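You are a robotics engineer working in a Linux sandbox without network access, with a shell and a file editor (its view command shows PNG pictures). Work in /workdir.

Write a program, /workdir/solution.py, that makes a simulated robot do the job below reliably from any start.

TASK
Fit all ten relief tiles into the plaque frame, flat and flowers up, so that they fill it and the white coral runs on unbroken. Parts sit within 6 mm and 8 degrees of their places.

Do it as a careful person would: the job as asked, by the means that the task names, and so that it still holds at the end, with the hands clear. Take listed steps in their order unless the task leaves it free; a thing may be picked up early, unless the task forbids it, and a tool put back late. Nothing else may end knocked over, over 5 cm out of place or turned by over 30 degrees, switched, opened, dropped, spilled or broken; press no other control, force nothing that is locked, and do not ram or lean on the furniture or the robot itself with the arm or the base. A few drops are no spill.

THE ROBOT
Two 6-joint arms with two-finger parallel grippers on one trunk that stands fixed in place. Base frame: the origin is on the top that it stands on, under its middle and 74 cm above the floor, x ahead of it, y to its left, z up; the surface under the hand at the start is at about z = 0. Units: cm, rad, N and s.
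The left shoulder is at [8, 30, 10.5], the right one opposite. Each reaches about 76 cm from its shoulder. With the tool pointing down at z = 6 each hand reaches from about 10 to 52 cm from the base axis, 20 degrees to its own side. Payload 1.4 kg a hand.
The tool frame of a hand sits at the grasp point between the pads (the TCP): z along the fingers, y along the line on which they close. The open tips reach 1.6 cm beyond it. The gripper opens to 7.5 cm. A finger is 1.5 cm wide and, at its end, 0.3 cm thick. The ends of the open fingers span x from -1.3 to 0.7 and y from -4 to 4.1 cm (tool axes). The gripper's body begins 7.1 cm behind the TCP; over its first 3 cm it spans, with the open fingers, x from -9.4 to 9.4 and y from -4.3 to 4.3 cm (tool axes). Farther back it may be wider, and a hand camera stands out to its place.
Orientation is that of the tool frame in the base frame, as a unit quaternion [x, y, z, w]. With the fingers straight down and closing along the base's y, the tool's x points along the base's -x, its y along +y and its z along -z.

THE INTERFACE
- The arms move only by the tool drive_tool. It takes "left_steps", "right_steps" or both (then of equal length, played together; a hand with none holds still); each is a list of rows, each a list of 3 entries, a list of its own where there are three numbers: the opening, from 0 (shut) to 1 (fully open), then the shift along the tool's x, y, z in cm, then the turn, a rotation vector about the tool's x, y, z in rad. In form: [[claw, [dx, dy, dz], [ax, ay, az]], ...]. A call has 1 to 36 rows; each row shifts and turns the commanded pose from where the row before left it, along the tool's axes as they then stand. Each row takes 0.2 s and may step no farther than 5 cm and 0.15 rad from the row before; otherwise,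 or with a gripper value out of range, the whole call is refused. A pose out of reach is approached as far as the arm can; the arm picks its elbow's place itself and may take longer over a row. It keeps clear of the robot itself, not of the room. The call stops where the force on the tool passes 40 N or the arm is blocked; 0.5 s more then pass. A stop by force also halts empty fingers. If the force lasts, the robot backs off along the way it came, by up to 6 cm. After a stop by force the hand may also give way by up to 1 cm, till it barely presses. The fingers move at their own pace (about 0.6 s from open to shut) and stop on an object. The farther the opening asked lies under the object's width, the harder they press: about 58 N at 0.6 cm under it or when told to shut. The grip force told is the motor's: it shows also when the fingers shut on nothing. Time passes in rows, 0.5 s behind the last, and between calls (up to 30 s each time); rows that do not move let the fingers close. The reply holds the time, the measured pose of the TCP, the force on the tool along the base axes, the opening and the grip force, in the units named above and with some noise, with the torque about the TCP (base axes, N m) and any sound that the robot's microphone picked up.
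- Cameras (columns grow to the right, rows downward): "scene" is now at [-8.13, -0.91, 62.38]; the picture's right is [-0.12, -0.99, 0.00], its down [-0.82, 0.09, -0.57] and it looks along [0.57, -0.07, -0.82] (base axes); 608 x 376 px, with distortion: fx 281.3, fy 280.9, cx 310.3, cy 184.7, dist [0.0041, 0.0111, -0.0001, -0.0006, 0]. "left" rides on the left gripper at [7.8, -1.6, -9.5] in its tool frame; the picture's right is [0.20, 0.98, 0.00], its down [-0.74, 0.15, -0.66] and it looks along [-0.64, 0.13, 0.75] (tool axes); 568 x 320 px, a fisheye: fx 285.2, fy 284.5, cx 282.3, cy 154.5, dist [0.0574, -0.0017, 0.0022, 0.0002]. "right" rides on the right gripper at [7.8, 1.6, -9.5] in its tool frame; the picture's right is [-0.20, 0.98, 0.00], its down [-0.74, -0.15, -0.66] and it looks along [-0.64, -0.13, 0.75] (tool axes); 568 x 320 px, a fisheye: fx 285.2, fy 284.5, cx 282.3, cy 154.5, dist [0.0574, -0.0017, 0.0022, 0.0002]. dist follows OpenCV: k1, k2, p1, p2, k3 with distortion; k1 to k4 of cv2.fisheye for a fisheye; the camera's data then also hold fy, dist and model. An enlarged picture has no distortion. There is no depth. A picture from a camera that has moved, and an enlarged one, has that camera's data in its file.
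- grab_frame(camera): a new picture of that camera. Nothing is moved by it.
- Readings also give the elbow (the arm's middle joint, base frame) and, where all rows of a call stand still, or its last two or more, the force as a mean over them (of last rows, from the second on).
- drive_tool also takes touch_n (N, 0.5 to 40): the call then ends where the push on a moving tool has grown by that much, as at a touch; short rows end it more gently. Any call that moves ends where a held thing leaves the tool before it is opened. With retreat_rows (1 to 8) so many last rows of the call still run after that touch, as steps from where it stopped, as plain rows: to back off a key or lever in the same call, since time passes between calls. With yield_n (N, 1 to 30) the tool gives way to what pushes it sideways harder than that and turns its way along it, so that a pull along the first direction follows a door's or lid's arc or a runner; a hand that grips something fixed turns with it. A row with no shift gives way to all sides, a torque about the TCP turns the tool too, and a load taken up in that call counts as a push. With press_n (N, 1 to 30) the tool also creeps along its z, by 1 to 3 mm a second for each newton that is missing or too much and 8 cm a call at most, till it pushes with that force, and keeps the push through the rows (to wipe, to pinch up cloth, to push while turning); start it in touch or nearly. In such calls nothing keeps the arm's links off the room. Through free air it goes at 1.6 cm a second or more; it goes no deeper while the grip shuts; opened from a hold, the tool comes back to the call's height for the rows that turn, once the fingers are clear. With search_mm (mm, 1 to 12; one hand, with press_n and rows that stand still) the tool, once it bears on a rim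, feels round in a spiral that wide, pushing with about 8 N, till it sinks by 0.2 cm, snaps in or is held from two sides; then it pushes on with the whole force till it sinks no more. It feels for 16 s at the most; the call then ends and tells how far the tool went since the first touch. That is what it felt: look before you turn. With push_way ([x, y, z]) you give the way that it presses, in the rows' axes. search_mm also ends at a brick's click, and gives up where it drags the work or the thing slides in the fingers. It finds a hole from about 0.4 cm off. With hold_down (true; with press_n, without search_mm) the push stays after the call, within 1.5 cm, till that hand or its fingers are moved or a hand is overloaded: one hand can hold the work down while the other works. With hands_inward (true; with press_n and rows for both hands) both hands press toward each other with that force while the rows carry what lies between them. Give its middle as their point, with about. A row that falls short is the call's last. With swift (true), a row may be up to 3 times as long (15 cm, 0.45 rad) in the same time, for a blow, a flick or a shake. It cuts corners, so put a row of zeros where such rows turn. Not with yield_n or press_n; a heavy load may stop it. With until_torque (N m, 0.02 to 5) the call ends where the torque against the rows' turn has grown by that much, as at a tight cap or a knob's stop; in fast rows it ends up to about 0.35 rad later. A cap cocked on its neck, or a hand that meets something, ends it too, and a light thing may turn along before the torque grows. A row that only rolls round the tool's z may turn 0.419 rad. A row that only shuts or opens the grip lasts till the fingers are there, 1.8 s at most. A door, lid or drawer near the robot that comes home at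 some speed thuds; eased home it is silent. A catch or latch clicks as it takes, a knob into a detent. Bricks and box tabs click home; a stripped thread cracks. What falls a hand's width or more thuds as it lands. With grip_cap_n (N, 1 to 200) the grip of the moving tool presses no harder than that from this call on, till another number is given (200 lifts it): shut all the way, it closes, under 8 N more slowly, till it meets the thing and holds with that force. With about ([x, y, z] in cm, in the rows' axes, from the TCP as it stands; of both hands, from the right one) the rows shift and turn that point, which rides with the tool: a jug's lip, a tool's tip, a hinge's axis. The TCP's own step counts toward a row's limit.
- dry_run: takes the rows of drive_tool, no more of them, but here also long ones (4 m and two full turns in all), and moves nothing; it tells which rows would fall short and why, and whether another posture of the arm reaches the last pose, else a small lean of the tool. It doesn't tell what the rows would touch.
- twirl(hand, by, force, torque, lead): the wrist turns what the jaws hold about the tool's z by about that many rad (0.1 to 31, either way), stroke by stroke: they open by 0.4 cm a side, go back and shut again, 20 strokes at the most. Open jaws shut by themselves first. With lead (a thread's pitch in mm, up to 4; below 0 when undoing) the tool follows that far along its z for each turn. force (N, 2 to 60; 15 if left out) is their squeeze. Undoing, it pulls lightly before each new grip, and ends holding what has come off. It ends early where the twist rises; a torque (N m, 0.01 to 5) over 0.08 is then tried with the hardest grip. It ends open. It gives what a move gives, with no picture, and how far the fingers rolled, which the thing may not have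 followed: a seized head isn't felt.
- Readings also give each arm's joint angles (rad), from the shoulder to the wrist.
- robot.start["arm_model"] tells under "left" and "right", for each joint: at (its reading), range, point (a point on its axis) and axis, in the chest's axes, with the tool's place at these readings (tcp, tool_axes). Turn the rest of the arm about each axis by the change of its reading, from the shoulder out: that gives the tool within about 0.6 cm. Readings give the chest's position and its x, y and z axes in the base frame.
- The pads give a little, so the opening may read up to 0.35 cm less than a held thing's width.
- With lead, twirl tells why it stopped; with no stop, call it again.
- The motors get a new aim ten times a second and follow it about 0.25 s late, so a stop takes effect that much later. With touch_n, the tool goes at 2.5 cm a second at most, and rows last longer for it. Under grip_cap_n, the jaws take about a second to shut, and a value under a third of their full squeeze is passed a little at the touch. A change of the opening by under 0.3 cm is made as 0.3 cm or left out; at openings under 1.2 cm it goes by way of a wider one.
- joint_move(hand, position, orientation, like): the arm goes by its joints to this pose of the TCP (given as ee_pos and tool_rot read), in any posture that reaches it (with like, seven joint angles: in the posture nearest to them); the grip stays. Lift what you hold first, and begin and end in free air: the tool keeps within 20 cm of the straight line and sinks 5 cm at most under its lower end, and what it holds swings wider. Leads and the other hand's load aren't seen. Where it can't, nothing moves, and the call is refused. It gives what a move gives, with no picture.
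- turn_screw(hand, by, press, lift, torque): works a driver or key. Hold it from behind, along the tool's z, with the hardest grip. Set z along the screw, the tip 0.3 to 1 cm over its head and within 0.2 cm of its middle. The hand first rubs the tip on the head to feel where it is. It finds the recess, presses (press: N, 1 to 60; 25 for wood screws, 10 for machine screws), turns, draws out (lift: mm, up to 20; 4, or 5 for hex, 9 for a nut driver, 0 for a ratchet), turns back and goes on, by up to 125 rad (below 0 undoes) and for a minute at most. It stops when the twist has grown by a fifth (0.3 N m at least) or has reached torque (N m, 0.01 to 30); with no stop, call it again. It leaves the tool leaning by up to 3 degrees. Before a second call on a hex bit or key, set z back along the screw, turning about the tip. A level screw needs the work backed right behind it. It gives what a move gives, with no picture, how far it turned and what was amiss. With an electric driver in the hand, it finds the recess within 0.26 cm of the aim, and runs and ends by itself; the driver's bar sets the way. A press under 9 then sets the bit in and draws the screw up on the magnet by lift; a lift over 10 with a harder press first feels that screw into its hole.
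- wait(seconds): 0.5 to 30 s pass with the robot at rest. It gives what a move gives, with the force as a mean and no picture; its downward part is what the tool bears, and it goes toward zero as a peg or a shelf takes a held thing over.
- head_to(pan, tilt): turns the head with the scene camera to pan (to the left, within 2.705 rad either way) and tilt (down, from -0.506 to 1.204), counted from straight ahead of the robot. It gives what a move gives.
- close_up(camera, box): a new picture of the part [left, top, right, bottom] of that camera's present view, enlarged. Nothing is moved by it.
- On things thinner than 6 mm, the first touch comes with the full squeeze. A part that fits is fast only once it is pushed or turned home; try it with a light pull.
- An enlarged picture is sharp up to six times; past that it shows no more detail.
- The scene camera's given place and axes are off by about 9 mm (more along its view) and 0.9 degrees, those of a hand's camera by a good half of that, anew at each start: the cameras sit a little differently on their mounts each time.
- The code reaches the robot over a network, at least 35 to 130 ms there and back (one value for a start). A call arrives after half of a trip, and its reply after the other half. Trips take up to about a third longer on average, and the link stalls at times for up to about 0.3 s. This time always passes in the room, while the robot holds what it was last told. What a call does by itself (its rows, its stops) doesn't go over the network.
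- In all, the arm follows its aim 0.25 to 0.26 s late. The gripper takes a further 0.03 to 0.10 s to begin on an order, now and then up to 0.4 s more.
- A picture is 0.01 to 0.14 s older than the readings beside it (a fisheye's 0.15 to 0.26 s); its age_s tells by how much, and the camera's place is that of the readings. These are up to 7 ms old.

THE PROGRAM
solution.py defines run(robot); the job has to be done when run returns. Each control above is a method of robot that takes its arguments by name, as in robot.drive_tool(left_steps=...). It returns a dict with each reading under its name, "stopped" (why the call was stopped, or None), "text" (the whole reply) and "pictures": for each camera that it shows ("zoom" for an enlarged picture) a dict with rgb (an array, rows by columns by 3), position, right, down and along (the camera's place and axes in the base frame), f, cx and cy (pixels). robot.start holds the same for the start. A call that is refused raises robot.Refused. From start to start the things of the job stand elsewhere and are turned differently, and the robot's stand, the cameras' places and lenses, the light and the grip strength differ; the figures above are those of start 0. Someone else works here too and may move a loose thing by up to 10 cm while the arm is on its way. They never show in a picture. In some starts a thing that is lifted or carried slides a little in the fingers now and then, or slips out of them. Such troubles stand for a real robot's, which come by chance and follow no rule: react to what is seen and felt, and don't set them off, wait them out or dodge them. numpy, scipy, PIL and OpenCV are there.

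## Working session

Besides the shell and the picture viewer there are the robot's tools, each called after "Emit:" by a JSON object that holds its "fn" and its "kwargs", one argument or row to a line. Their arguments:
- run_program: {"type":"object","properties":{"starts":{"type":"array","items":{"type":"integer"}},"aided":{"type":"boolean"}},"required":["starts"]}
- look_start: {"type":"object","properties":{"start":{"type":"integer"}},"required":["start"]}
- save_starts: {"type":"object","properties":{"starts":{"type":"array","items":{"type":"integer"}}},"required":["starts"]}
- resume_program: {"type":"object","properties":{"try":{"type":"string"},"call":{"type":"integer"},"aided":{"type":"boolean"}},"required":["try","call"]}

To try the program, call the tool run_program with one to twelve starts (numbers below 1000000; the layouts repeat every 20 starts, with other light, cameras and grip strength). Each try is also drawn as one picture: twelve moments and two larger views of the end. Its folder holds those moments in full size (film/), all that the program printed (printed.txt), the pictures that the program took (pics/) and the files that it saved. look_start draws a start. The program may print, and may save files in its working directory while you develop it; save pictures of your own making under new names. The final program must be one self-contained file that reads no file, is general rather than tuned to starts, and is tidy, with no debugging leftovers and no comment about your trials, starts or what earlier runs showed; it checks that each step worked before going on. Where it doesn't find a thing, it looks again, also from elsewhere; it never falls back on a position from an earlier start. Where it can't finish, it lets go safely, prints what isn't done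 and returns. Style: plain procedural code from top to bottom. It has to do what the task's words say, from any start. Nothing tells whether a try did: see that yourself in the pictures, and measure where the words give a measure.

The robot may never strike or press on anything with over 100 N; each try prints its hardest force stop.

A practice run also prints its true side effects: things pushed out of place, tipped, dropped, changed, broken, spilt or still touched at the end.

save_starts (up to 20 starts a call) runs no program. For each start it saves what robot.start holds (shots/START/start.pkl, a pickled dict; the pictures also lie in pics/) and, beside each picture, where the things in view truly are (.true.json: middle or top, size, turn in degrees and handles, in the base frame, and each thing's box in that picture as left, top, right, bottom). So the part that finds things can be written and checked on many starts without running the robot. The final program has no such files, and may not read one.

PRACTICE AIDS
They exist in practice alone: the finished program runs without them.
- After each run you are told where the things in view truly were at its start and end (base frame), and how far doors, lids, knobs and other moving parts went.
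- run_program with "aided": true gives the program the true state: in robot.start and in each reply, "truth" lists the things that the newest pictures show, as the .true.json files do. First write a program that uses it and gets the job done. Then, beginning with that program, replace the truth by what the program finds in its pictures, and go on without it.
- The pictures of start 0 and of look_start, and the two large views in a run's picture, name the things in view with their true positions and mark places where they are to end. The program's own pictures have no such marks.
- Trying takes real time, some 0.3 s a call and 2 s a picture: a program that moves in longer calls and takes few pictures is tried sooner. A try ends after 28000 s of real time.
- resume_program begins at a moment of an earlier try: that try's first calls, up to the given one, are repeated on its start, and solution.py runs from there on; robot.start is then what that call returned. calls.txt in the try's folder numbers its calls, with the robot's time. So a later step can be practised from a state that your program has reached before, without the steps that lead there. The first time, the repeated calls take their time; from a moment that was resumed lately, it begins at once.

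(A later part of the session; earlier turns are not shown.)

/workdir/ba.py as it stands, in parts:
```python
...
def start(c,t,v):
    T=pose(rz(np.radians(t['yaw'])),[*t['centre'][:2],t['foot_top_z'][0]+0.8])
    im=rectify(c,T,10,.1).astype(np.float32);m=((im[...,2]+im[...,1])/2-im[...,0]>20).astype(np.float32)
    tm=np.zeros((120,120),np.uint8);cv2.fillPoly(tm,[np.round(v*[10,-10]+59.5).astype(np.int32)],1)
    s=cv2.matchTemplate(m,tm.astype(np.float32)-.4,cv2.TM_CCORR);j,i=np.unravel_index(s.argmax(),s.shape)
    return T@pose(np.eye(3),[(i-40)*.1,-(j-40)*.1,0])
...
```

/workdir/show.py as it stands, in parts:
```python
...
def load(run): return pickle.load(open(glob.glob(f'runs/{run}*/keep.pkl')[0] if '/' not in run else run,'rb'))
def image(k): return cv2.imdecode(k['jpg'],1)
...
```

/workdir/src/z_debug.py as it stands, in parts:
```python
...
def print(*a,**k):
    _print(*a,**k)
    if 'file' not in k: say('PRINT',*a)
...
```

```bash
cd /workdir && cat show.py off.py t4.py; ls runs; ls runs/009_start2 | head; grep -n "PRINT\|SEATED\|STOP\|survey\|SOUND\|choose" runs/009_start2/log.txt | cut -c1-230 | head -90
```

```text
import sys,pickle,cv2,numpy as np,glob
def load(run): return pickle.load(open(glob.glob(f'runs/{run}*/keep.pkl')[0] if '/' not in run else run,'rb'))
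def image(k): return cv2.imdecode(k['jpg'],1)
if __name__=='__main__':
    K=load(sys.argv[1]);z=float(sys.argv[2]);ims=[]
    for a in sys.argv[3:]:
        k=K[int(a.rstrip('n'))-1];im=image(k)[:400,:,::-1];im=cv2.resize(im,None,fx=z,fy=z,interpolation=cv2.INTER_CUBIC)
        if not a.endswith('n'):
            for p in k['draw']: cv2.polylines(im,[np.round(np.clip((p+.5)*z-.5,-9000,9000)*16).astype(np.int32)],True,(0,0,255),1,cv2.LINE_AA,4)
        cv2.putText(im,a,(5,18),0,.6,(255,255,255),2);c=np.zeros((int(400*z)+1,int(608*z)+1,3),np.uint8);c[:im.shape[0],:im.shape[1]]=im;ims.append(c)
    n=max(1,int(1850/ims[0].shape[1]));n=min(n,len(ims))
    while len(ims)%n: ims.append(ims[0]*0)
    cv2.imwrite('pics/a.png',np.vstack([np.hstack(ims[i:i+n]) for i in range(0,len(ims),n)]))
import main,pickle,sys,re,glob
from main import *
from show import load,image
np.set_printoptions(precision=2,suppress=True,linewidth=200)
def restore(k,keep=()):
    st=pickle.loads(k['state'])
    for n,v in st.items():
        if n not in keep: getattr(main,n).clear();getattr(main,n).update(v)
    return make_view(dict(k['pic'],rgb=image(k)))
def handview(k,h,keep=()):
    v=restore(k,keep);tool=v['pose']@inv(mount[h])
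    return covered(v,[apply(tool,b) for b in hand_bodies(h,readings[h+'_finger_gap'])]),tool
def draw(v,items,z=1.5):
    im=np.ascontiguousarray(v['rgb'].astype(np.uint8))[:400];im=cv2.resize(im,None,fx=z,fy=z,interpolation=cv2.INTER_CUBIC)
    for p in items: cv2.polylines(im,[np.round(np.clip((project(v,p)+.5)*z-.5,-9000,9000)*16).astype(np.int32)],True,(255,0,0),1,cv2.LINE_AA,4)
    return im[...,::-1]
def events(run):
    for l in open(glob.glob(f'runs/{run}*/log.txt')[0]): yield l.split()[2:],l
from off import *
run=sys.argv[1];K=load(run);lo,hi=int(sys.argv[2]),int(sys.argv[3]);held={}
for w,l in events(run):
    if not w: continue
    if w[0]=='held': held[int(w[2][1:])]=int(w[1])
    if w[0]=='seat': h=w[2]
    if w[0]=='plaque' and w[2]!='scene':
        i=int(w[1][1:]);h=w[2]
        if not lo<=i<=hi or i not in held: continue
        v,tool=handview(K[i-1],h,('plaque',) if 'scene' in plaque else ());t=held[i]
        uv=K[i-1]['draw'][0];Km=np.array([[v['f'],0,v['centre'][0]],[0,v['f'],v['centre'][1]],[0,0,1]])
        _,r,p=cv2.solvePnP(SHAPES[t],uv,Km,None,flags=cv2.SOLVEPNP_SQPNP);W=v['pose']@pose(r.ravel(),p.ravel())
        v=covered(v,[slab(t,W),apply(W,FLOWER)]);m=follow_plaque(v,h);F=plaque[h]
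        parts=plaque_parts(v,F);ms=fit_edges(v,F,list(parts.values()),[1e-4]*6,[.1])[2]
        o,z=lie_in_frame(h,t,W)
        print(i,t,F[:3,3],np.degrees(difference(pose((0,0,-np.pi/2)),F)[3:]),' '.join('%s:%d/%.2f'%(n,len(x),x.mean()) for n,x in zip(parts,ms)),'off',o*[1,1,57],'z %.2f %.2f'%(z.min(),z.max()),*[seated[k] for k in seated if k in m][:2])
002_start1
003_start0
004_start0
005_start1
005_start14
005_start18
005_start2
005_start3
005_start4
005_start5
005_start9
006_start3
007_start10
007_start2
007_start7
007_start8
008_start0
008_start7
009_start1
009_start2
calls.txt
film
film.png
keep.pkl
log.txt
pics
printed.txt
solution.py
22:  41.9 c42 survey [0, 1, 2, 4, 5, 6, 7, 8, 9] [] [] [ 28.42  18.19   3.73   0.89 -89.26]
23:  41.9 c42 choose 1 ['left', 'right'] 0 cost 0.11 left lean 0 q [ 0.57 -0.37  2.38  1.14  0.01 -1.33] None tile [  17.65   41.58    3.85    0.47 -113.56]
24:  41.9 c42 choose 1 ['left', 'right'] 0 cost 0.11 left lean 0 q [ 0.57 -0.37  2.38  1.14  0.01 -1.33] None tile [  17.65   41.58    3.85    0.47 -113.56]
27:  65.6 c45 choose 1 ['left'] 0 cost 0.11 left lean 0 q [ 0.35 -0.27  2.41  1.03 -0.05 -1.08] None tile [  20.53   37.49    1.26    3.12 -112.03]
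57:  95.2 c73 SEATED 1 1:[ 0.08 -0.   -0.2 ]
58:  96.7 c74 choose 7 ['left', 'right'] 0 cost 0.75 left lean -10 q [-0.95  0.87  0.94  1.31 -0.17  1.79] None tile [  29.4   -13.52    2.1     1.   -132.  ]
59:  96.7 c74 choose 7 ['left', 'right'] 0 cost 0.75 left lean -10 q [-0.95  0.87  0.94  1.31 -0.17  1.79] None tile [  29.4   -13.52    2.1     1.   -132.  ]
62: 100.5 c76 choose 7 ['left'] 0 cost 1.14 left lean -10 q [-0.92  0.91  0.92  1.27 -0.26  1.96] None tile [  30.45  -14.98    1.27    5.33 -131.01]
122: 154.2 c122 SEATED 7 1:[ 0.22 -0.05  0.41] 7:[ 0.08  0.1  -0.22]
123: 155.9 c123 choose 5 ['left', 'right'] 0 cost 0.10 left lean 0 q [-1.15  0.37  1.66  1.12 -0.01  1.5 ] None tile [17.48 -4.16  3.    0.96 40.17]
124: 155.9 c123 choose 5 ['left', 'right'] 0 cost 0.10 left lean 0 q [-1.15  0.37  1.66  1.12 -0.01  1.5 ] None tile [17.48 -4.16  3.    0.96 40.17]
127: 160.1 c125 choose 5 ['left'] 0 cost 0.14 left lean 5 q [-1.12  0.47  1.59  1.11 -0.02  1.5 ] None tile [18.96 -5.77  1.48  6.31 41.87]
162: 201.4 c153 SEATED 5 1:[ 0.02 -0.04 -0.01] 7:[ 0.08  0.1  -0.22] 5:[0.33 0.32 0.16]
163: 203.9 c154 choose 4 ['left', 'right'] 0 cost 0.06 left lean 5 q [ 0.03  0.64  1.27  1.18 -0.06 -1.02] None tile [ 48.    32.76   2.52   0.75 -96.87]
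164: 203.9 c154 choose 4 ['left', 'right'] 0 cost 0.06 left lean 5 q [ 0.03  0.64  1.27  1.18 -0.06 -1.02] None tile [ 48.    32.76   2.52   0.75 -96.87]
167: 207.2 c156 choose 4 ['left'] 0 cost 0.13 left lean 5 q [-0.04  0.77  1.14  1.21 -0.11 -0.93] None tile [ 49.66  28.97   0.1    3.04 -95.3 ]
171: 218.4 c164   STOP left stopped in row 7 (left hand): the held thing left the tool; the commanded pose is now the measured one [-0.05  0.08 -3.    0.    0.03  0.  ] (array([-0.02,  0.72,  0.98,  1.38, -0.12, -0.94]), np.float6
172: 218.4 c164 PRINT Tile 4: stopped in row 7 (left hand): the held thing left the tool; the commanded pose is now the measured one.
173: 221.6 c166 choose 4 ['left', 'right'] 0 cost 0.11 left lean 5 q [-0.02  0.79  1.11  1.23 -0.13 -0.94] None tile [ 49.8   29.56   0.13   3.89 -95.26]
174: 221.6 c166 choose 4 ['left', 'right'] 0 cost 0.11 left lean 5 q [-0.02  0.79  1.11  1.23 -0.13 -0.94] None tile [ 49.8   29.56   0.13   3.89 -95.26]
176: 222.8 c168 choose 4 ['left'] 0 cost 0.14 left lean 5 q [-0.03  0.77  1.15  1.21 -0.12 -1.  ] None tile [ 49.56  29.02   0.11   3.56 -99.05]
205: 252.8 c192 SEATED 4 1:[ 0.15  0.06 -0.37] 7:[ 0.08  0.1  -0.22] 5:[0.5  0.34 0.17] 4:[ 0.13  0.17 -0.1 ]
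206: 255.3 c193 choose 8 ['left', 'right'] 0 cost 2.14 left lean 21 q [-0.57  0.89  0.88  1.02  0.03  0.08] None tile [ 50.9    1.29   1.99   0.22 -37.74]
207: 263.1 c197 choose 8 ['left', 'right'] 118 cost 1.31 left lean 26 q [-0.57  0.76  1.12  0.81  0.04  0.08] [51.  27.   1.3  0.   0. ] tile [ 50.9    1.29   1.99   0.22 -37.74]
210: 277.6 c200 choose 8 ['left'] 118 cost 1.56 left lean 31 q [-0.57  0.85  1.06  0.72 -0.04  0.12] [51.  27.   1.3  0.   0. ] tile [ 52.5   -2.     0.38   5.78 -38.24]
217: 298.2 c215   STOP left stopped in row 15 (left hand): the force on the tool changed by as much as was asked; the commanded pose now lies on the row's line, as far along as the tool got [-0.12  0.06  2.72  0.    0.    0.01] (a
220: 303.1 c219 choose 8 ['left', 'right'] 0 cost 0.21 left lean -5 q [ 0.06  0.77  1.17  1.25 -0.15  1.7 ] None tile [50.95 26.64  0.29  5.53 -8.79]
221: 303.1 c219 choose 8 ['left', 'right'] 0 cost 0.21 left lean -5 q [ 0.06  0.77  1.17  1.25 -0.15  1.7 ] None tile [50.95 26.64  0.29  5.53 -8.79]
223: 308.5 c221 choose 8 ['left'] 0 cost 0.13 left lean 0 q [ 0.07  0.68  1.32  1.16 -0.13  1.73] None tile [49.91 27.09  0.28  7.53 -6.9 ]
232: 325.6 c236 PRINT Tile 8: the frame is not where it was expected.
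233: 331.7 c237   STOP left stopped in row 20 (left hand): the force on the tool changed by as much as was asked; the commanded pose now lies on the row's line, as far along as the tool got [ 0.03  0.03  5.79 -0.   -0.   -0.  ] (a
241: 343.8 c257 survey [0, 2, 6, 8, 9] [1, 4, 5, 7] [array([36.2 , 26.55,  1.3 ])] [ 28.94  18.78   2.74   0.94 -89.42]
242: 343.8 c257 choose 8 ['left', 'right'] 0 cost 0.03 left lean 0 q [-0.41  0.31  1.72  1.13  0.01  0.26] None tile [ 33.96  16.75   3.82   1.37 -88.73]
243: 343.8 c257 choose 8 ['left', 'right'] 0 cost 0.03 left lean 0 q [-0.41  0.31  1.72  1.13  0.01  0.26] None tile [ 33.96  16.75   3.82   1.37 -88.73]
247: 365.8 c260 choose 8 ['left'] 0 cost 0.10 left lean 0 q [-0.42  0.46  1.6   1.13 -0.08  0.29] None tile [ 35.67  13.7    1.76   5.27 -87.41]
279: 402.0 c288 SEATED 8 1:[ 0.04  0.14 -0.07] 7:[0.14 0.12 0.36] 5:[0.54 0.43 0.6 ] 4:[0.03 0.14 0.02] 8:[ 0.    0.23 -0.62]
280: 404.7 c289 choose 2 ['left', 'right'] 0 cost 0.01 left lean 0 q [ 0.6   0.28  1.79  1.07 -0.   -0.33] None tile [ 30.69  47.81   3.11   0.34 -64.74]
281: 404.7 c289 choose 2 ['left', 'right'] 0 cost 0.01 left lean 0 q [ 0.6   0.28  1.79  1.07 -0.   -0.33] None tile [ 30.69  47.81   3.11   0.34 -64.74]
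284: 407.9 c291 choose 2 ['left'] 0 cost 0.07 left lean 0 q [ 0.5   0.35  1.79  1.02 -0.07 -0.2 ] None tile [ 33.67  43.96   0.93   4.35 -62.93]
341: 482.2 c337 SEATED 2 1:[-0.03  0.21  0.66] 7:[0.14 0.12 0.36] 5:[0.51 0.28 0.53] 4:[0.03 0.14 0.02] 8:[ 0.    0.23 -0.62] 2:[0.16 0.31 0.08]
342: 485.4 c338 choose 0 ['left', 'right'] 0 cost 0.01 left lean 0 q [ 1.17  0.2   1.87  1.08  0.01 -1.41] None tile [  14.64   59.72    3.7     0.33 -103.2 ]
343: 485.4 c338 choose 0 ['left', 'right'] 0 cost 0.01 left lean 0 q [ 1.17  0.2   1.87  1.08  0.01 -1.41] None tile [  14.64   59.72    3.7     0.33 -103.2 ]
346: 489.9 c340 choose 0 ['left'] 0 cost 0.06 left lean 0 q [ 1.05  0.17  2.    0.97 -0.06 -1.24] None tile [  18.64   55.93    1.07    3.5  -101.2 ]
348: 491.7 c342 choose 0 ['left'] 0 cost 0.03 left lean 0 q [ 1.05  0.19  1.97  1.   -0.06 -1.25] None tile [  18.31   55.93    1.05    3.63 -101.59]
374: 530.6 c367 PRINT Tile 0: the frame is not where it was expected.
375: 534.6 c368   STOP left stopped in row 7 (left hand): the force on the tool changed by as much as was asked; the commanded pose now lies on the row's line, as far along as the tool got [ 0.47 -0.19 10.43 -0.01 -0.02  0.  ] (ar
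376: 538.0 c370 choose 0 ['left', 'right'] 0 cost 0.02 left lean 0 q [0.   0.16 2.01 0.97 0.   1.57] None tile [36.2  26.55  1.3   0.    0.  ]
377: 538.0 c370 choose 0 ['left', 'right'] 0 cost 0.02 left lean 0 q [0.   0.16 2.01 0.97 0.   1.57] None tile [36.2  26.55  1.3   0.    0.  ]
380: 542.2 c372 PRINT Tile 0: the tile is not where it was seen.
388: 551.4 c389 survey [0, 2, 5, 6, 9] [1, 4, 7, 8] [array([40.  , 17.41,  1.3 ]), array([35.59, 31.27,  1.3 ])] [ 28.62  18.58   3.21   0.95 -89.65]
389: 551.4 c389 choose 0 ['left', 'right'] 0 cost 0.01 left lean 0 q [-0.6   0.02  2.08  1.03  0.01  0.6 ] None tile [ 24.89  14.64   3.35   0.83 -89.86]
390: 551.4 c389 choose 0 ['left', 'right'] 0 cost 0.01 left lean 0 q [-0.6   0.02  2.08  1.03  0.01  0.6 ] None tile [ 24.89  14.64   3.35   0.83 -89.86]
394: 575.8 c392 choose 0 ['left'] 0 cost 0.07 left lean 0 q [-0.66  0.15  2.03  0.97 -0.06  0.7 ] None tile [ 24.98  10.89   1.29   3.28 -87.76]
426: 617.6 c420 SEATED 0 1:[-0.08  0.18  1.58] 7:[0.1  0.06 0.55] 4:[-0.02  0.14  0.62] 8:[ 0.02  0.27 -0.1 ] 0:[-0.01  0.3  -1.45]
427: 620.3 c421 choose 5 ['left', 'right'] 0 cost 0.09 left lean 0 q [-0.21  0.48  1.57  1.23 -0.04  1.07] None tile [37.99 18.98  1.99  8.53 89.55]
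428: 620.3 c421 choose 5 ['left', 'right'] 0 cost 0.09 left lean 0 q [-0.21  0.48  1.57  1.23 -0.04  1.07] None tile [37.99 18.98  1.99  8.53 89.55]
429: 623.1 c423 PRINT Tile 5: the frame is not where it was expected.
430: 623.1 c423 choose 5 ['left', 'right'] 0 cost 0.09 left lean 0 q [-0.21  0.48  1.57  1.23 -0.04  1.07] None tile [37.99 18.98  1.99  8.53 89.55]
431: 623.1 c423 choose 5 ['left', 'right'] 0 cost 0.09 left lean 0 q [-0.21  0.48  1.57  1.23 -0.04  1.07] None tile [37.99 18.98  1.99  8.53 89.55]
432: 626.1 c425 PRINT Tile 5: the frame is not where it was expected.
433: 626.1 c425 choose 5 ['left', 'right'] 0 cost 0.09 left lean 0 q [-0.21  0.48  1.57  1.23 -0.04  1.07] None tile [37.99 18.98  1.99  8.53 89.55]
434: 626.1 c425 choose 5 ['left', 'right'] 0 cost 0.09 left lean 0 q [-0.21  0.48  1.57  1.23 -0.04  1.07] None tile [37.99 18.98  1.99  8.53 89.55]
435: 629.0 c427 PRINT Tile 5: the frame is not where it was expected.
436: 629.0 c427 choose 5 ['left', 'right'] 0 cost 0.09 left lean 0 q [-0.21  0.48  1.57  1.23 -0.04  1.07] None tile [37.99 18.98  1.99  8.53 89.55]
437: 629.0 c427 choose 5 ['left', 'right'] 0 cost 0.09 left lean 0 q [-0.21  0.48  1.57  1.23 -0.04  1.07] None tile [37.99 18.98  1.99  8.53 89.55]
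438: 632.0 c429 PRINT Tile 5: the frame is not where it was expected.
439: 632.0 c429 choose 5 ['left', 'right'] 0 cost 0.09 left lean 0 q [-0.21  0.48  1.57  1.23 -0.04  1.07] None tile [37.99 18.98  1.99  8.53 89.55]
440: 632.0 c429 choose 5 ['left', 'right'] 0 cost 0.09 left lean 0 q [-0.21  0.48  1.57  1.23 -0.04  1.07] None tile [37.99 18.98  1.99  8.53 89.55]
441: 635.0 c431 PRINT Tile 5: the frame is not where it was expected.
442: 635.0 c431 choose 5 ['left', 'right'] 0 cost 0.09 left lean 0 q [-0.21  0.48  1.57  1.23 -0.04  1.07] None tile [37.99 18.98  1.99  8.53 89.55]
443: 635.0 c431 choose 5 ['left', 'right'] 0 cost 0.09 left lean 0 q [-0.21  0.48  1.57  1.23 -0.04  1.07] None tile [37.99 18.98  1.99  8.53 89.55]
444: 637.9 c433 PRINT Tile 5: the frame is not where it was expected.
445: 637.9 c433 choose 5 ['left', 'right'] 0 cost 0.09 left lean 0 q [-0.21  0.48  1.57  1.23 -0.04  1.07] None tile [37.99 18.98  1.99  8.53 89.55]
446: 637.9 c433 choose 5 ['left', 'right'] 0 cost 0.09 left lean 0 q [-0.21  0.48  1.57  1.23 -0.04  1.07] None tile [37.99 18.98  1.99  8.53 89.55]
447: 640.9 c435 PRINT Tile 5: the frame is not where it was expected.
448: 640.9 c435 choose 5 ['left', 'right'] 0 cost 0.09 left lean 0 q [-0.21  0.48  1.57  1.23 -0.04  1.07] None tile [37.99 18.98  1.99  8.53 89.55]
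449: 640.9 c435 choose 5 ['left', 'right'] 0 cost 0.09 left lean 0 q [-0.21  0.48  1.57  1.23 -0.04  1.07] None tile [37.99 18.98  1.99  8.53 89.55]
450: 643.8 c437 PRINT Tile 5: the frame is not where it was expected.
451: 643.8 c437 choose 5 ['left', 'right'] 0 cost 0.09 left lean 0 q [-0.21  0.48  1.57  1.23 -0.04  1.07] None tile [37.99 18.98  1.99  8.53 89.55]
452: 643.8 c437 choose 5 ['left', 'right'] 0 cost 0.09 left lean 0 q [-0.21  0.48  1.57  1.23 -0.04  1.07] None tile [37.99 18.98  1.99  8.53 89.55]
453: 646.7 c439 PRINT Tile 5: the frame is not where it was expected.
454: 646.7 c439 choose 5 ['left', 'right'] 0 cost 0.09 left lean 0 q [-0.21  0.48  1.57  1.23 -0.04  1.07] None tile [37.99 18.98  1.99  8.53 89.55]
455: 646.7 c439 choose 5 ['left', 'right'] 0 cost 0.09 left lean 0 q [-0.21  0.48  1.57  1.23 -0.04  1.07] None tile [37.99 18.98  1.99  8.53 89.55]
456: 649.7 c441 PRINT Tile 5: the frame is not where it was expected.
457: 649.7 c441 choose 5 ['left', 'right'] 0 cost 0.09 left lean 0 q [-0.21  0.48  1.57  1.23 -0.04  1.07] None tile [37.99 18.98  1.99  8.53 89.55]
458: 649.7 c441 choose 5 ['left', 'right'] 0 cost 0.09 left lean 0 q [-0.21  0.48  1.57  1.23 -0.04  1.07] None tile [37.99 18.98  1.99  8.53 89.55]
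459: 652.6 c443 PRINT Tile 5: the frame is not where it was expected.
460: 652.6 c443 choose 5 ['left', 'right'] 0 cost 0.09 left lean 0 q [-0.21  0.48  1.57  1.23 -0.04  1.07] None tile [37.99 18.98  1.99  8.53 89.55]
461: 652.6 c443 choose 5 ['left', 'right'] 0 cost 0.09 left lean 0 q [-0.21  0.48  1.57  1.23 -0.04  1.07] None tile [37.99 18.98  1.99  8.53 89.55]
462: 655.5 c445 PRINT Tile 5: the frame is not where it was expected.
```

View /workdir/start0/pics/000_scene.png

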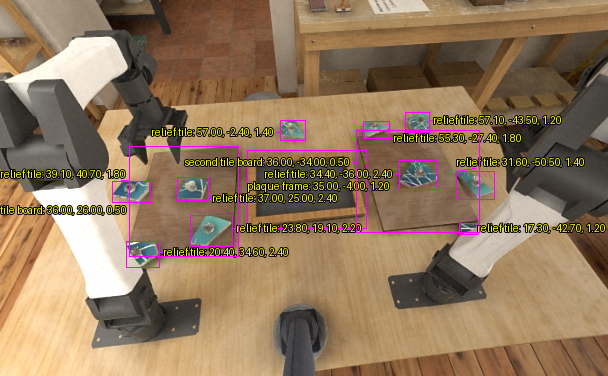

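```bash
cd /workdir && sed -n '28,57p;224,233p' runs/009_start2/log.txt | cut -c1-200; sed -n '349,375p' runs/009_start2/log.txt | cut -c1-200
```

```text
  68.7 c47   sight 1 p26 share 0.96/1 [  20.17   37.77    1.1     3.75 -111.98] in tips [-0.48 -0.11  3.49] F [-0.8, -0.6, 1.0]
  70.3 c49   sight 1 p27 share 0.86/1 [  20.2    38.02    1.07    4.31 -111.89] in tips [-0.61  0.23  0.31] F [0.0, 0.0, 1.0]
  71.4 c51   sight 1 p28 share 0.89/1 [  20.18   38.08    1.1     3.28 -111.06] in tips [-0.64  0.26  0.31] F [-0.2, -3.1, 5.8]
  72.5 c53   sight 1 p29 share 0.88/1 [  20.23   38.12    1.06    3.33 -111.04] in tips [-0.64  0.25  0.28] F [1.6, -2.1, 8.2]
  78.2 c56   held 1 p30 share 0.84/1 moved [ 0.13  0.   -0.02  0.8   0.06  0.11] gap 2.68 25.1 F [-0.7, -0.7, -1.8]
  78.2 c56 seat 1 left [-0.11  0.17  1.89  1.08  0.03 -0.23]
  80.5 c58   held 1 p31 share 0.83/1 moved [-0.03  0.01  0.1   0.46  0.12  0.13] gap 2.68 25.3 F [-3.5, -0.2, -2.2]
  80.5 c58   plaque p31 left 0.91/7 [30.71 14.76  2.28] [-2.91  2.37  2.46] 
  80.5 c58     lie 1 off [-2.92 -2.03 -1.99] z 7.83..8.28 entry [ 0.22 -0.22  0.  ] clear -3.00 of 0.30
  83.6 c60   held 1 p32 share 0.82/1 moved [ 0.01 -0.   -0.01  0.32  0.03  0.2 ] gap 2.68 25.7 F [-0.1, -0.6, 0.2]
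  83.6 c60   plaque p32 left 0.96/1 [30.82 15.04  2.2 ] [-3.28  2.75  2.46] 
  83.6 c60     lie 1 off [ 0.35 -0.43  0.03] z 2.93..3.00 entry [ 0.22 -0.22  0.  ] clear 0.43 of 0.30
  85.3 c62   held 1 p33 share 0.82/1 moved [ 0.04  0.03 -0.09 -2.26  1.06 -0.99] gap 2.68 25.7 F [0.5, 0.1, -0.2]
  85.3 c62   plaque p33 left 0.82/1 [30.87 15.06  2.18] [-3.37  2.72  2.36] 
  85.3 c62     lie 1 off [ 0.36 -0.4   1.2 ] z 1.08..1.37 entry [ 0.22 -0.22  0.  ] clear 0.37 of 0.30
  88.2 c64   held 1 p34 share 0.82/1 moved [ 0.02 -0.01 -0.05  1.73 -0.67  0.77] gap 2.68 25.4 F [-3.2, 0.8, -1.1]
  88.2 c64   plaque p34 left 0.95/1 [30.95 15.07  2.27] [-3.38  2.65  2.42] 
  88.2 c64     lie 1 off [ 0.06 -0.22 -0.62] z 0.22..0.39 entry [ 0.22 -0.22  0.  ] clear 0.09 of 0.30
  89.5 c66   held 1 p35 share 0.82/1 moved [-0.01 -0.    0.01 -0.36  0.21 -0.13] gap 2.68 24.9 F [-1.4, 0.5, -1.0]
  89.5 c66   plaque p35 left 0.95/1 [30.93 15.07  2.31] [-2.94  2.74  2.44] 
  89.5 c66     lie 1 off [-0.    0.12 -0.19] z -0.08..-0.01 entry [ 0.22 -0.22  0.  ] clear -0.05 of 0.30
  90.8 c68   held 1 p36 share 0.84/1 moved [-0.03 -0.    0.04 -0.21 -0.23 -0.02] gap 2.68 24.7 F [0.9, 0.4, -0.5]
  90.8 c68   plaque p36 left 0.95/1 [30.92 15.07  2.29] [-2.98  2.64  2.43] 
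  90.8 c68     lie 1 off [ 0.02  0.19 -0.36] z -0.08..-0.03 entry [ 0.22 -0.22  0.  ] clear -0.12 of 0.30
  92.1 c70   held 1 p37 share 0.82/1 moved [ 0.   -0.   -0.03 -0.09 -0.39  0.12] gap 2.68 25.2 F [3.2, -0.1, -1.3]
  92.1 c70   plaque p37 left 0.95/1 [30.95 15.18  2.31] [-3.03  2.67  2.68] 
  92.1 c70     lie 1 off [-0.    0.13 -0.45] z -0.09..0.00 entry [ 0.22 -0.22  0.  ] clear -0.07 of 0.30
  95.2 c73   plaque p38 left 0.92/1 [30.83 15.    2.35] [-3.34  2.64  2.49] 
  95.2 c73     lie 1 off [ 0.    0.08 -0.2 ] z -0.08..-0.01 entry [ 0.22 -0.22  0.  ] clear -0.01 of 0.30
  95.2 c73 SEATED 1 1:[ 0.08 -0.   -0.2 ]
 310.6 c223   sight 8 p102 share 0.91/1 [49.99 27.5   0.28  6.32 -6.85] in tips [-1.5  -0.3   3.42] F [1.7, 1.1, 0.9]
 311.7 c225   sight 8 p103 share 0.89/1 [49.92 27.55  0.17  5.34 -6.84] in tips [-1.14  0.17  3.6 ] F [-3.9, -1.2, -1.7]
 313.4 c227   sight 8 p104 share 0.81/1 [49.93 27.61  0.14  4.81 -6.97] in tips [-1.03 -0.11  0.61] F [0.2, 0.3, 1.0]
 314.5 c229   sight 8 p105 share 0.82/1 [49.87 27.66  0.09  3.96 -7.19] in tips [-1.05  0.03  0.6 ] F [-3.5, -0.3, -0.1]
 315.6 c231   sight 8 p106 share 0.80/1 [49.89 27.67  0.12  4.42 -7.22] in tips [-0.96 -0.02  0.41] F [1.5, 0.3, 2.7]
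 321.3 c234   held 8 p107 share 0.78/1 moved [-0.15 -0.02  0.25  1.64  3.44  0.36] gap 2.68 25.3 F [-1.3, -0.1, -1.1]
 321.3 c234 seat 8 left [-0.39  0.39  1.68  1.07 -0.01  0.78]
 325.6 c236   held 8 p108 share 0.76/1 moved [ 0.01 -0.   -0.08 -0.07 -1.72  0.39] gap 2.68 25.6 F [-1.8, 0.4, -1.9]
 325.6 c236 PRINT Tile 8: the frame is not where it was expected.
 331.7 c237   STOP left stopped in row 20 (left hand): the force on the tool changed by as much as was asked; the commanded pose now lies on the row's line, as far along as the tool got [ 0.03  0.03  
 493.6 c344   sight 0 p158 share 0.80/1 [  18.16   56.15    1.12    3.58 -101.59] in tips [-0.52  0.09  3.42] F [-0.6, -1.1, 0.8]
 495.3 c346   sight 0 p159 share 0.77/1 [  18.06   56.3     1.2     4.29 -102.07] in tips [-0.53  0.03  0.36] F [0.2, -0.4, 4.7]
 496.4 c348   sight 0 p160 share 0.76/1 [  17.95   56.35    1.22    5.79 -102.08] in tips [-0.54  0.03  0.4 ] F [-1.3, -3.9, 3.3]
 497.5 c350   sight 0 p161 share 0.77/1 [  17.89   56.33    1.25    6.7  -102.05] in tips [-0.57  0.01  0.4 ] F [-0.7, -3.3, 6.5]
 503.2 c353   held 0 p162 share 0.75/1 moved [0.17 0.01 0.17 0.16 0.36 1.49] gap 2.73 25.2 F [-0.7, -0.3, -2.8]
 503.2 c353 seat 0 left [-0.61  0.15  1.99  1.02 -0.09  0.67]
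 508.1 c355   held 0 p163 share 0.69/3 moved [-0.16 -0.03  0.21 -0.05 -2.56  0.09] gap 2.73 24.2 F [0.2, -0.3, 0.8]
 508.1 c355   plaque p163 left 0.49/32 [29.85 15.7   1.42] [-3.92  5.4   1.81] 1:0.60 7:0.36 5:0.30 4:0.41 8:0.59 2:0.08
 508.1 c355     lie 0 off [ 0.52  0.28 -0.69] z 4.71..5.20 entry [0.45 0.45 0.  ] clear 0.16 of 0.28
 511.8 c357   held 0 p164 share 0.73/1 moved [ 0.01  0.01 -0.02 -1.2  -0.08 -0.54] gap 2.73 25.1 F [-1.4, -0.3, -0.1]
 511.8 c357   plaque p164 left 0.50/32 [30.01 15.9   1.39] [-3.71  5.64  2.33] 1:0.64 7:0.36 5:0.33 4:0.42 8:0.71 2:0.13
 511.8 c357     lie 0 off [0.47 0.33 0.66] z 2.63..2.84 entry [0.45 0.45 0.  ] clear 0.18 of 0.28
 515.0 c359   held 0 p165 share 0.70/2 moved [ 0.04  0.01 -0.08 -0.46  0.47 -0.15] gap 2.73 25.4 F [-0.1, 0.0, 0.6]
 515.0 c359   plaque p165 left 0.49/32 [30.13 15.9   1.37] [-3.67  5.29  2.11] 1:0.66 7:0.35 5:0.18 4:0.39 8:0.68 2:0.16
 515.0 c359     lie 0 off [0.27 0.3  0.3 ] z 1.10..1.22 entry [0.45 0.45 0.  ] clear -0.03 of 0.28
 518.0 c361   held 0 p166 share 0.71/1 moved [-0.    0.   -0.    0.72 -0.02  0.27] gap 2.73 25.5 F [-1.9, 1.2, -2.2]
 518.0 c361   plaque p166 left 0.49/32 [30.16 15.9   1.34] [-3.61  5.33  2.16] 1:0.60 7:0.36 5:0.12 4:0.41 8:0.73 2:0.08
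 518.0 c361     lie 0 off [ 0.32  0.38 -0.28] z 1.04..1.13 entry [0.45 0.45 0.  ] clear 0.00 of 0.28
 522.7 c363   held 0 p167 share 0.71/1 moved [ 0.07  0.02 -0.11  0.34  0.77  0.11] gap 2.73 25.1 F [1.2, -1.5, -0.3]
 522.7 c363   plaque p167 left 0.47/32 [30.17 15.91  1.37] [-3.63  5.31  1.83] 1:0.63 7:0.32 5:0.11 4:0.43 8:0.73 2:0.17
 522.7 c363     lie 0 off [ 0.51  0.34 -0.13] z 0.50..0.64 entry [0.45 0.45 0.  ] clear 0.19 of 0.28
 527.3 c365   held 0 p168 share 0.76/1 moved [ 0.04  0.01 -0.06  0.73  0.55  0.25] gap 2.73 25.2 F [-2.3, 1.6, -1.9]
 527.3 c365   plaque p168 left 0.46/32 [30.05 16.    1.38] [-3.72  5.45  2.03] 1:0.46 7:0.42 5:0.30 4:0.26 8:0.88 2:0.59
 527.3 c365     lie 0 off [ 0.56  0.52 -0.55] z -0.06..0.05 entry [0.45 0.45 0.  ] clear 0.26 of 0.28
 530.6 c367   held 0 p169 share 0.73/1 moved [-0.03 -0.01  0.05 -0.04 -0.46 -0.1 ] gap 2.73 24.7 F [3.1, -1.7, -0.9]
 530.6 c367 PRINT Tile 0: the frame is not where it was expected.
 534.6 c368   STOP left stopped in row 7 (left hand): the force on the tool changed by as much as was asked; the commanded pose now lies on the row's line, as far along as the tool got [ 0.47 -0.19 10
```

```bash
cd /workdir && python3 show.py 009_start2 1.5 108n 163 166n 168
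```

```text
(no output)
```

View /workdir/pics/a.png

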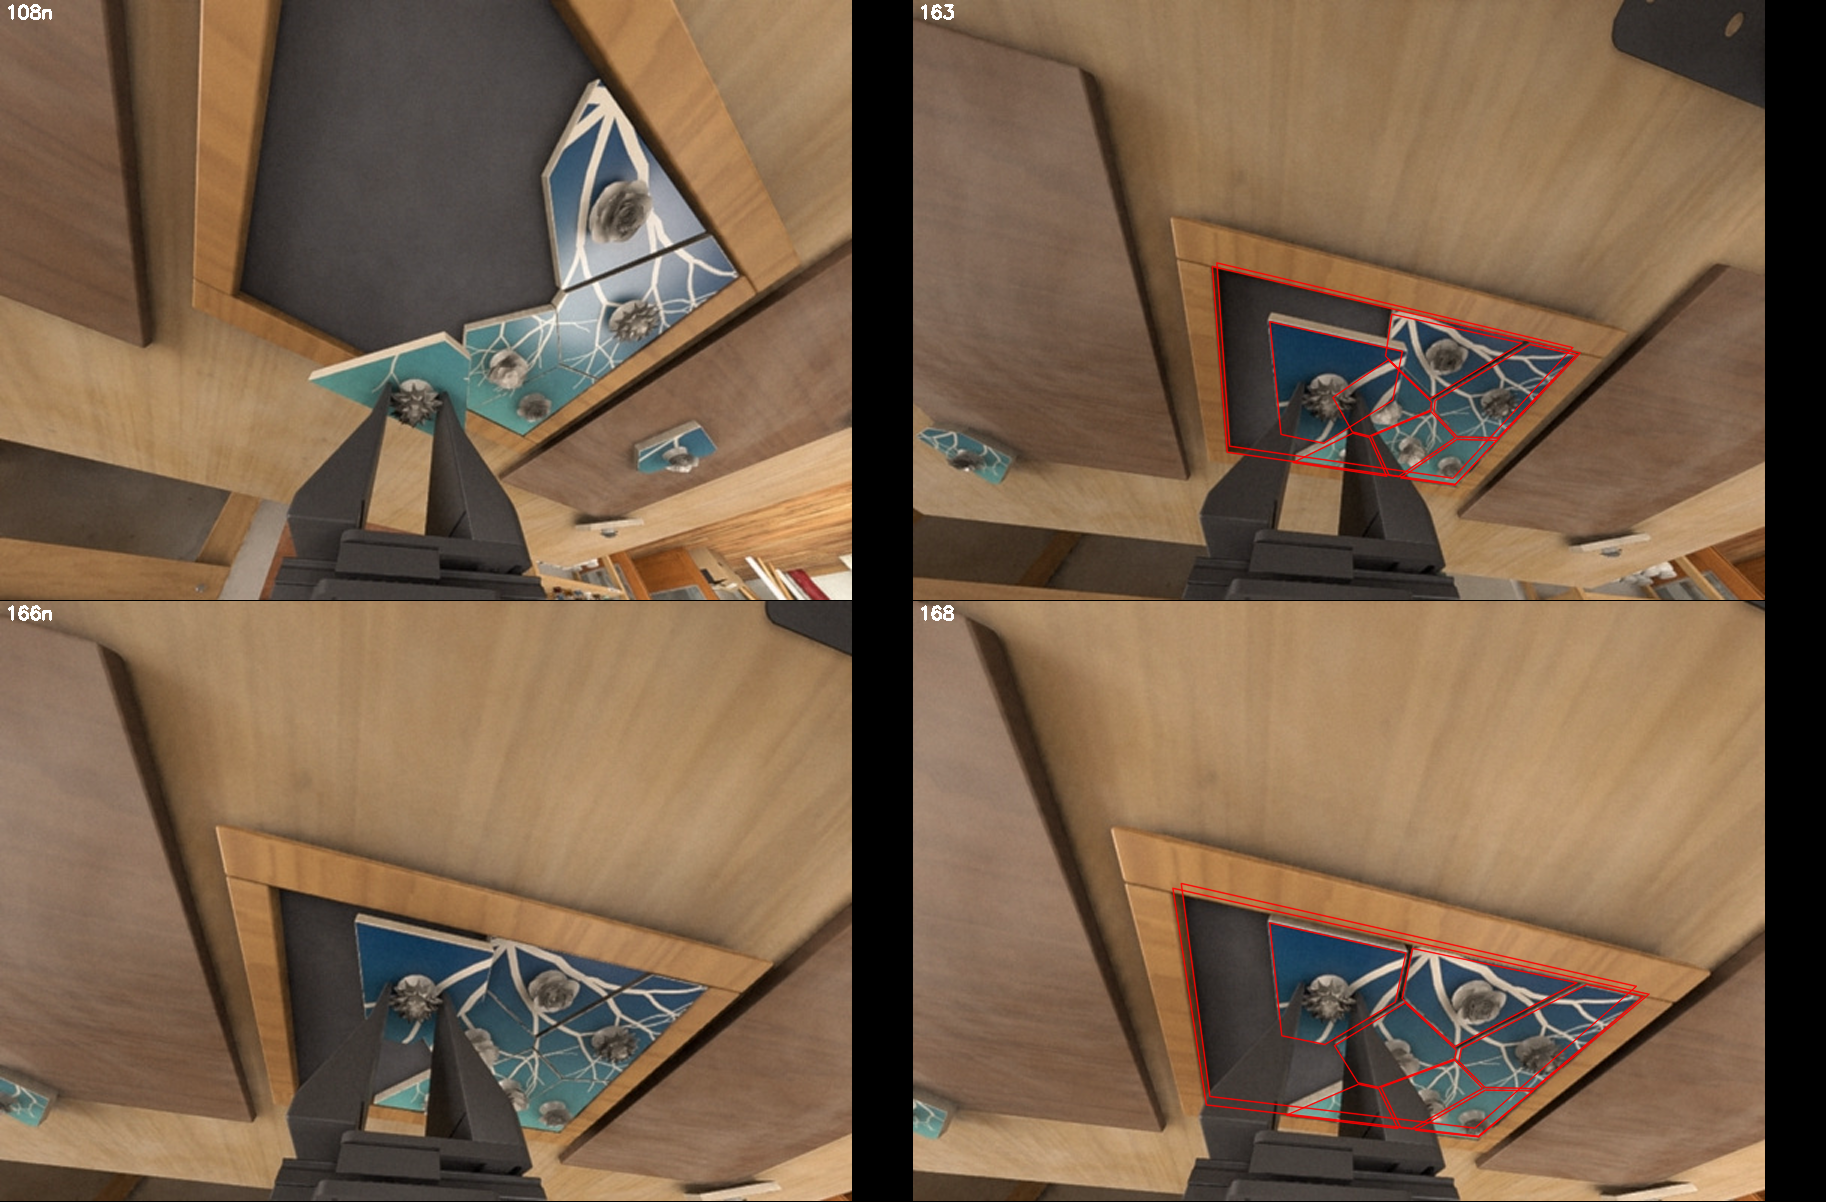

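```bash
cd /workdir && python3 - <<'E'
from off import *
K=load('009_start2')
for i in (1,2,3,12,13,14,25,26,108): 
    k=K[i-1];print(i,image(k).shape,{a:b for a,b in k['pic'].items() if a in('f','cx','cy','age_s')})
import pickle
s=pickle.load(open('shots/0/start.pkl','rb'))
print({a:b for a,b in s['pictures']['left'].items() if a!='rgb'})
E
sed -n '1,27p' runs/009_start2/log.txt | cut -c1-170; grep -c . runs/009_start2/calls.txt; sed -n '44,48p' runs/009_start2/calls.txt | cut -c1-250
```

```text
1 (568, 568, 3) {'f': 176.0, 'cx': 280.5, 'cy': 276.6, 'age_s': 0.216}
2 (568, 568, 3) {'f': 412.7, 'cx': 280.1, 'cy': 271.9, 'age_s': 0.208}
3 (568, 568, 3) {'f': 412.7, 'cx': 280.1, 'cy': 271.9, 'age_s': 0.219}
12 (376, 608, 3) {'f': 255.7, 'cx': 310.3, 'cy': 184.7, 'age_s': 0.039}
13 (378, 608, 3) {'f': 1033.5, 'cx': 609.2, 'cy': 39.9, 'age_s': 0.033}
14 (378, 608, 3) {'f': 1786.3, 'cx': -458.1, 'cy': -204.7, 'age_s': 0.033}
25 (568, 568, 3) {'f': 176.0, 'cx': 280.5, 'cy': 276.6, 'age_s': 0.217}
26 (568, 568, 3) {'f': 176.0, 'cx': 280.5, 'cy': 276.6, 'age_s': 0.205}
108 (568, 568, 3) {'f': 176.0, 'cx': 280.5, 'cy': 276.6, 'age_s': 0.199}
{'position': array([32.22, 28.16, 20.44]), 'right': array([-0.21,  0.98, -0.01]), 'down': array([0.73, 0.16, 0.66]), 'along': array([ 0.65,  0.13, -0.75]), 'f': 285.2, 'cx': 282.3, 'cy': 154.5, 'fy': 284.5, 'dist': array([ 0.06, -0.  ,  0.  ,  0.  ]), 'model': 'fisheye', 'age_s': 0.213}
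   4.2 c4   tips 2 [-0.12 -0.28  2.07]
   7.3 c6   tips 3 [-0.05 -0.21  2.01]
  10.4 c8   tips 4 [-0.13 -0.3   2.08]
  10.4 c8 tip left [-0.12 -0.28  2.07]
  14.0 c11   tips 6 None
  15.9 c13   tips 7 None
  20.4 c15   tips 8 None
  22.3 c17   tips 9 None
  28.0 c19   tips 10 None
  31.5 c21   tips 11 None
  31.5 c21 tip right [0.5 0.  1.7]
  41.9 c27   plaque p13 scene 0.97/1 [28.42 18.19  3.73] [0.88 0.15 0.74] 
  41.9 c28   identify p14 [ 22.65 -28.28] 0.97 6 [ 22.77 -28.62   1.26   0.78  97.5 ]
  41.9 c29   identify p15 [ 46.75 -21.89] 0.85 9 [ 46.09 -21.95   2.08   1.09 -85.47]
  41.9 c30   identify p16 [ 30.11 -13.85] 0.78 7 [  29.4   -13.52    2.1     1.   -132.  ]
  41.9 c31   identify p17 [17.79 -4.02] 0.71 5 [17.48 -4.16  3.    0.96 40.17]
  41.9 c32   identify p18 [51.19  1.25] 0.97 8 [ 50.9    1.29   1.99   0.22 -37.74]
  41.9 c33   identify p19 [49.04 33.45] 0.89 4 [ 48.    32.76   2.52   0.75 -96.87]
  41.9 c34   identify p20 [18.77 43.54] 0.94 1 [  17.65   41.58    3.85    0.47 -113.56]
  41.9 c35   identify p21 [31.69 49.68] 0.87 2 [ 30.68  47.78   3.14   0.3  -64.74]
  41.9 c36   identify p22 [15.2  62.56] 0.86 0 [  14.64   59.71    3.71    0.3  -103.21]
  41.9 c42 survey [0, 1, 2, 4, 5, 6, 7, 8, 9] [] [] [ 28.42  18.19   3.73   0.89 -89.26]
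  41.9 c42 choose 1 ['left', 'right'] 0 cost 0.11 left lean 0 q [ 0.57 -0.37  2.38  1.14  0.01 -1.33] None tile [  17.65   41.58    3.85    0.47 -113.56]
  41.9 c42 choose 1 ['left', 'right'] 0 cost 0.11 left lean 0 q [ 0.57 -0.37  2.38  1.14  0.01 -1.33] None tile [  17.65   41.58    3.85    0.47 -113.56]
  65.6 c45   identify p25 [17.65 41.58] 0.96 1 [  20.53   37.49    1.26    3.12 -112.03]
  65.6 c45   sight 1 p25 share 0.96/17 [  20.53   37.49    1.26    3.12 -112.03] in tips [-5.72 -1.19 10.25] F [-1.9, 0.6, -1.0]
  65.6 c45 choose 1 ['left'] 0 cost 0.11 left lean 0 q [ 0.35 -0.27  2.41  1.03 -0.05 -1.08] None tile [  20.53   37.49    1.26    3.12 -112.03]
474
44 65.6 s drive_tool
45 65.7 s close_up
46 68.7 s drive_tool
47 68.7 s close_up
48 70.3 s drive_tool
```

```bash
cd /workdir && python3 - <<'E'
from show import *
K=load('009_start2')
ims=[image(K[i-1])[...,::-1] for i in (2,3,6,7,9,11)]
cv2.imwrite('pics/a.png',np.vstack([np.hstack(ims[:3]),np.hstack(ims[3:])]))
E
```

```text
(no output)
```

View /workdir/pics/a.png

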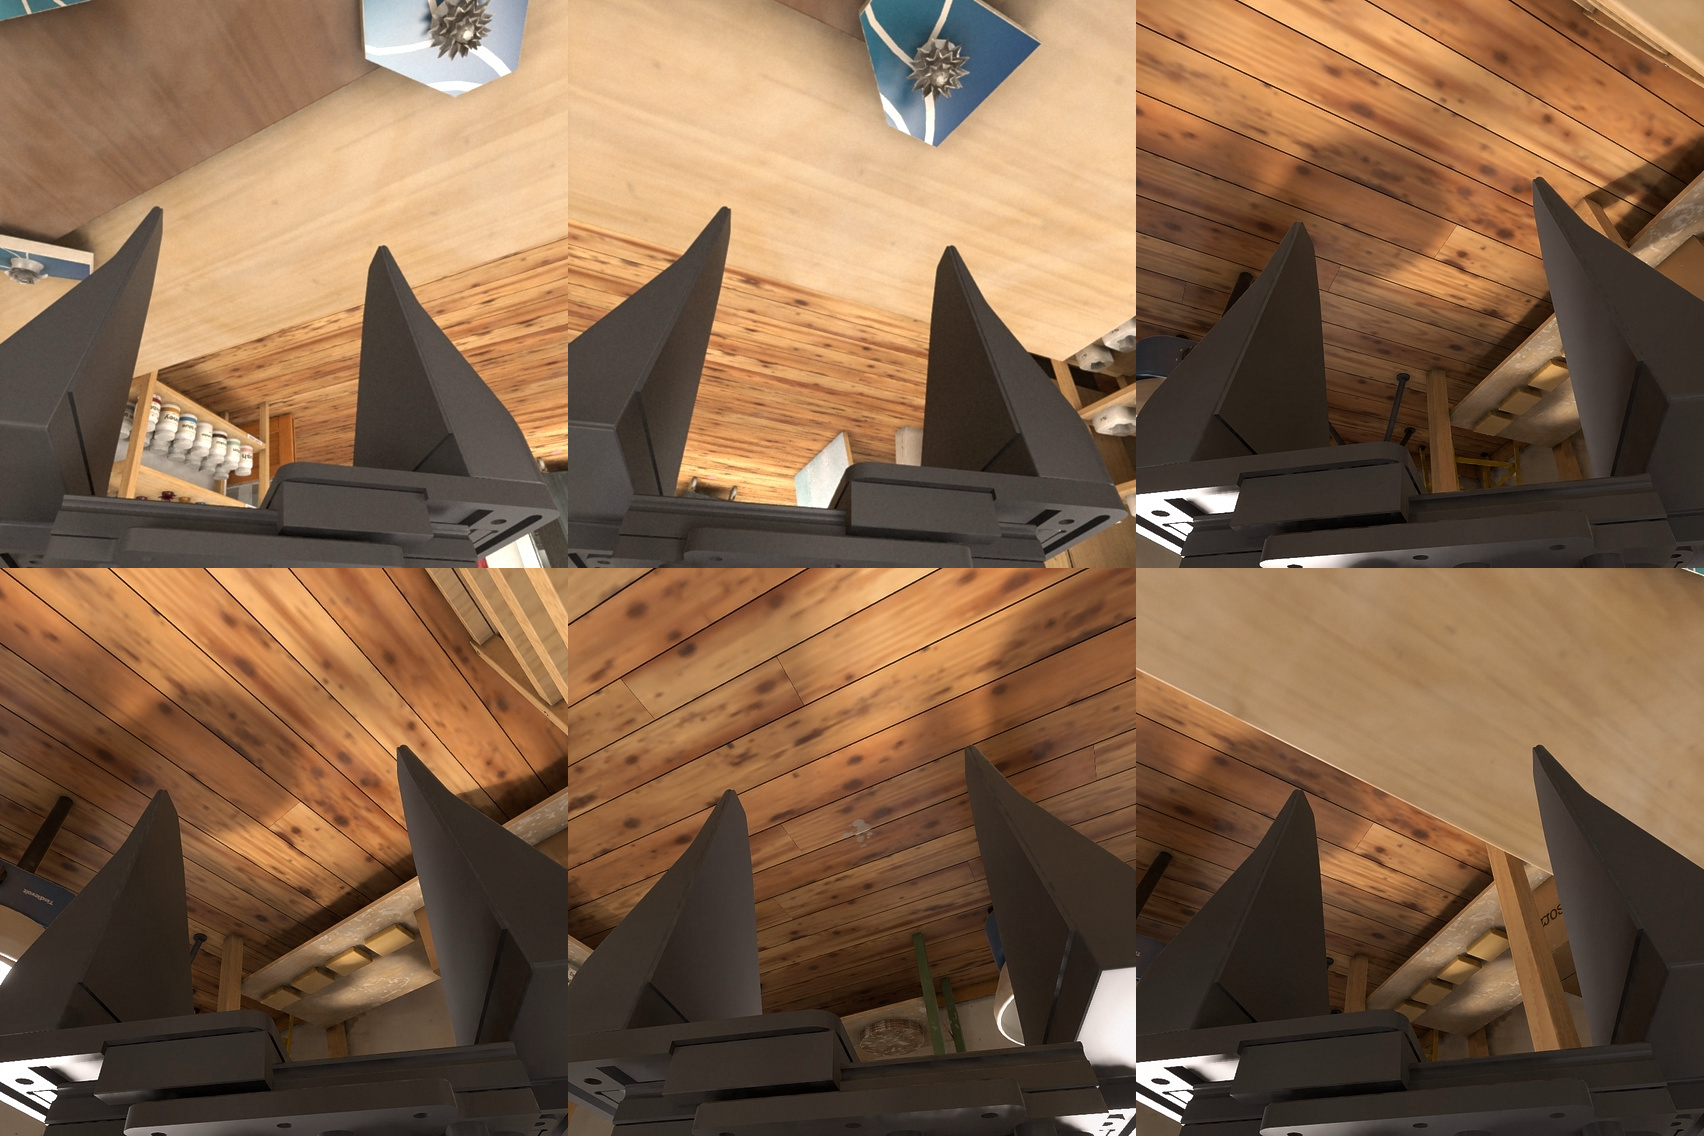

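```bash
cd /workdir && python3 - <<'E'
import json,glob,numpy as np
for s in range(20):
    d={}
    for f in glob.glob(f'shots/{s}/pics/*.true.json'):
        j=json.load(open(f))
        if s==2 and 'scene' in f: print(str(j)[:1500])
E
python3 show.py 009_start2 1.5 12n 23n 24n 13
```

```text
{'time_s': 0.0, 'things': [{'name': 'plaque frame', 'centre': [30.0, 16.0, 1.2], 'size': [29.0, 21.0, 2.3], 'yaw': -90.0, 'tilt': 0, 'foot_top_z': [0.0, 2.3], 'box': [244, 123, 369, 216]}, {'name': 'relief tile', 'centre': [17.1, 57.2, 2.4], 'size': [7.3, 7.4, 2.7], 'yaw': -104.0, 'tilt': 0, 'foot_top_z': [1.0, 3.7], 'box': [135, 155, 156, 173]}, {'name': 'relief tile', 'centre': [18.8, 39.1, 2.2], 'size': [6.6, 7.8, 2.4], 'yaw': -114.0, 'tilt': 0, 'foot_top_z': [1.0, 3.4], 'box': [199, 156, 234, 179]}, {'name': 'relief tile', 'centre': [32.0, 45.0, 2.4], 'size': [8.3, 8.1, 2.8], 'yaw': -65.0, 'tilt': 0, 'foot_top_z': [1.0, 3.8], 'box': [206, 121, 236, 143]}, {'name': 'relief tile', 'centre': [48.0, 58.4, 1.9], 'size': [5.7, 8.8, 2.4], 'yaw': -144.0, 'tilt': 21, 'foot_top_z': [-0.5, 4.3], 'box': [197, 82, 225, 95]}, {'name': 'relief tile', 'centre': [49.8, 30.0, 1.4], 'size': [7.8, 9.8, 2.8], 'yaw': -98.0, 'tilt': 0, 'foot_top_z': [0.0, 2.8], 'box': [277, 97, 301, 118]}, {'name': 'relief tile', 'centre': [18.0, -5.7, 2.2], 'size': [9.6, 6.0, 2.4], 'yaw': 40.0, 'tilt': 0, 'foot_top_z': [1.0, 3.4], 'box': [365, 210, 397, 246]}, {'name': 'relief tile', 'centre': [24.0, -30.8, 1.4], 'size': [5.3, 8.5, 2.8], 'yaw': 97.0, 'tilt': 0, 'foot_top_z': [0.0, 2.8], 'box': [470, 227, 499, 268]}, {'name': 'relief tile', 'centre': [29.4, -16.0, 2.4], 'size': [7.8, 9.6, 2.7], 'yaw': -133.0, 'tilt': 0, 'foot_top_z': [1.0, 3.7], 'box': [401, 186, 442, 216]}, {'name': 'relief tile', 'centre': [5
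```

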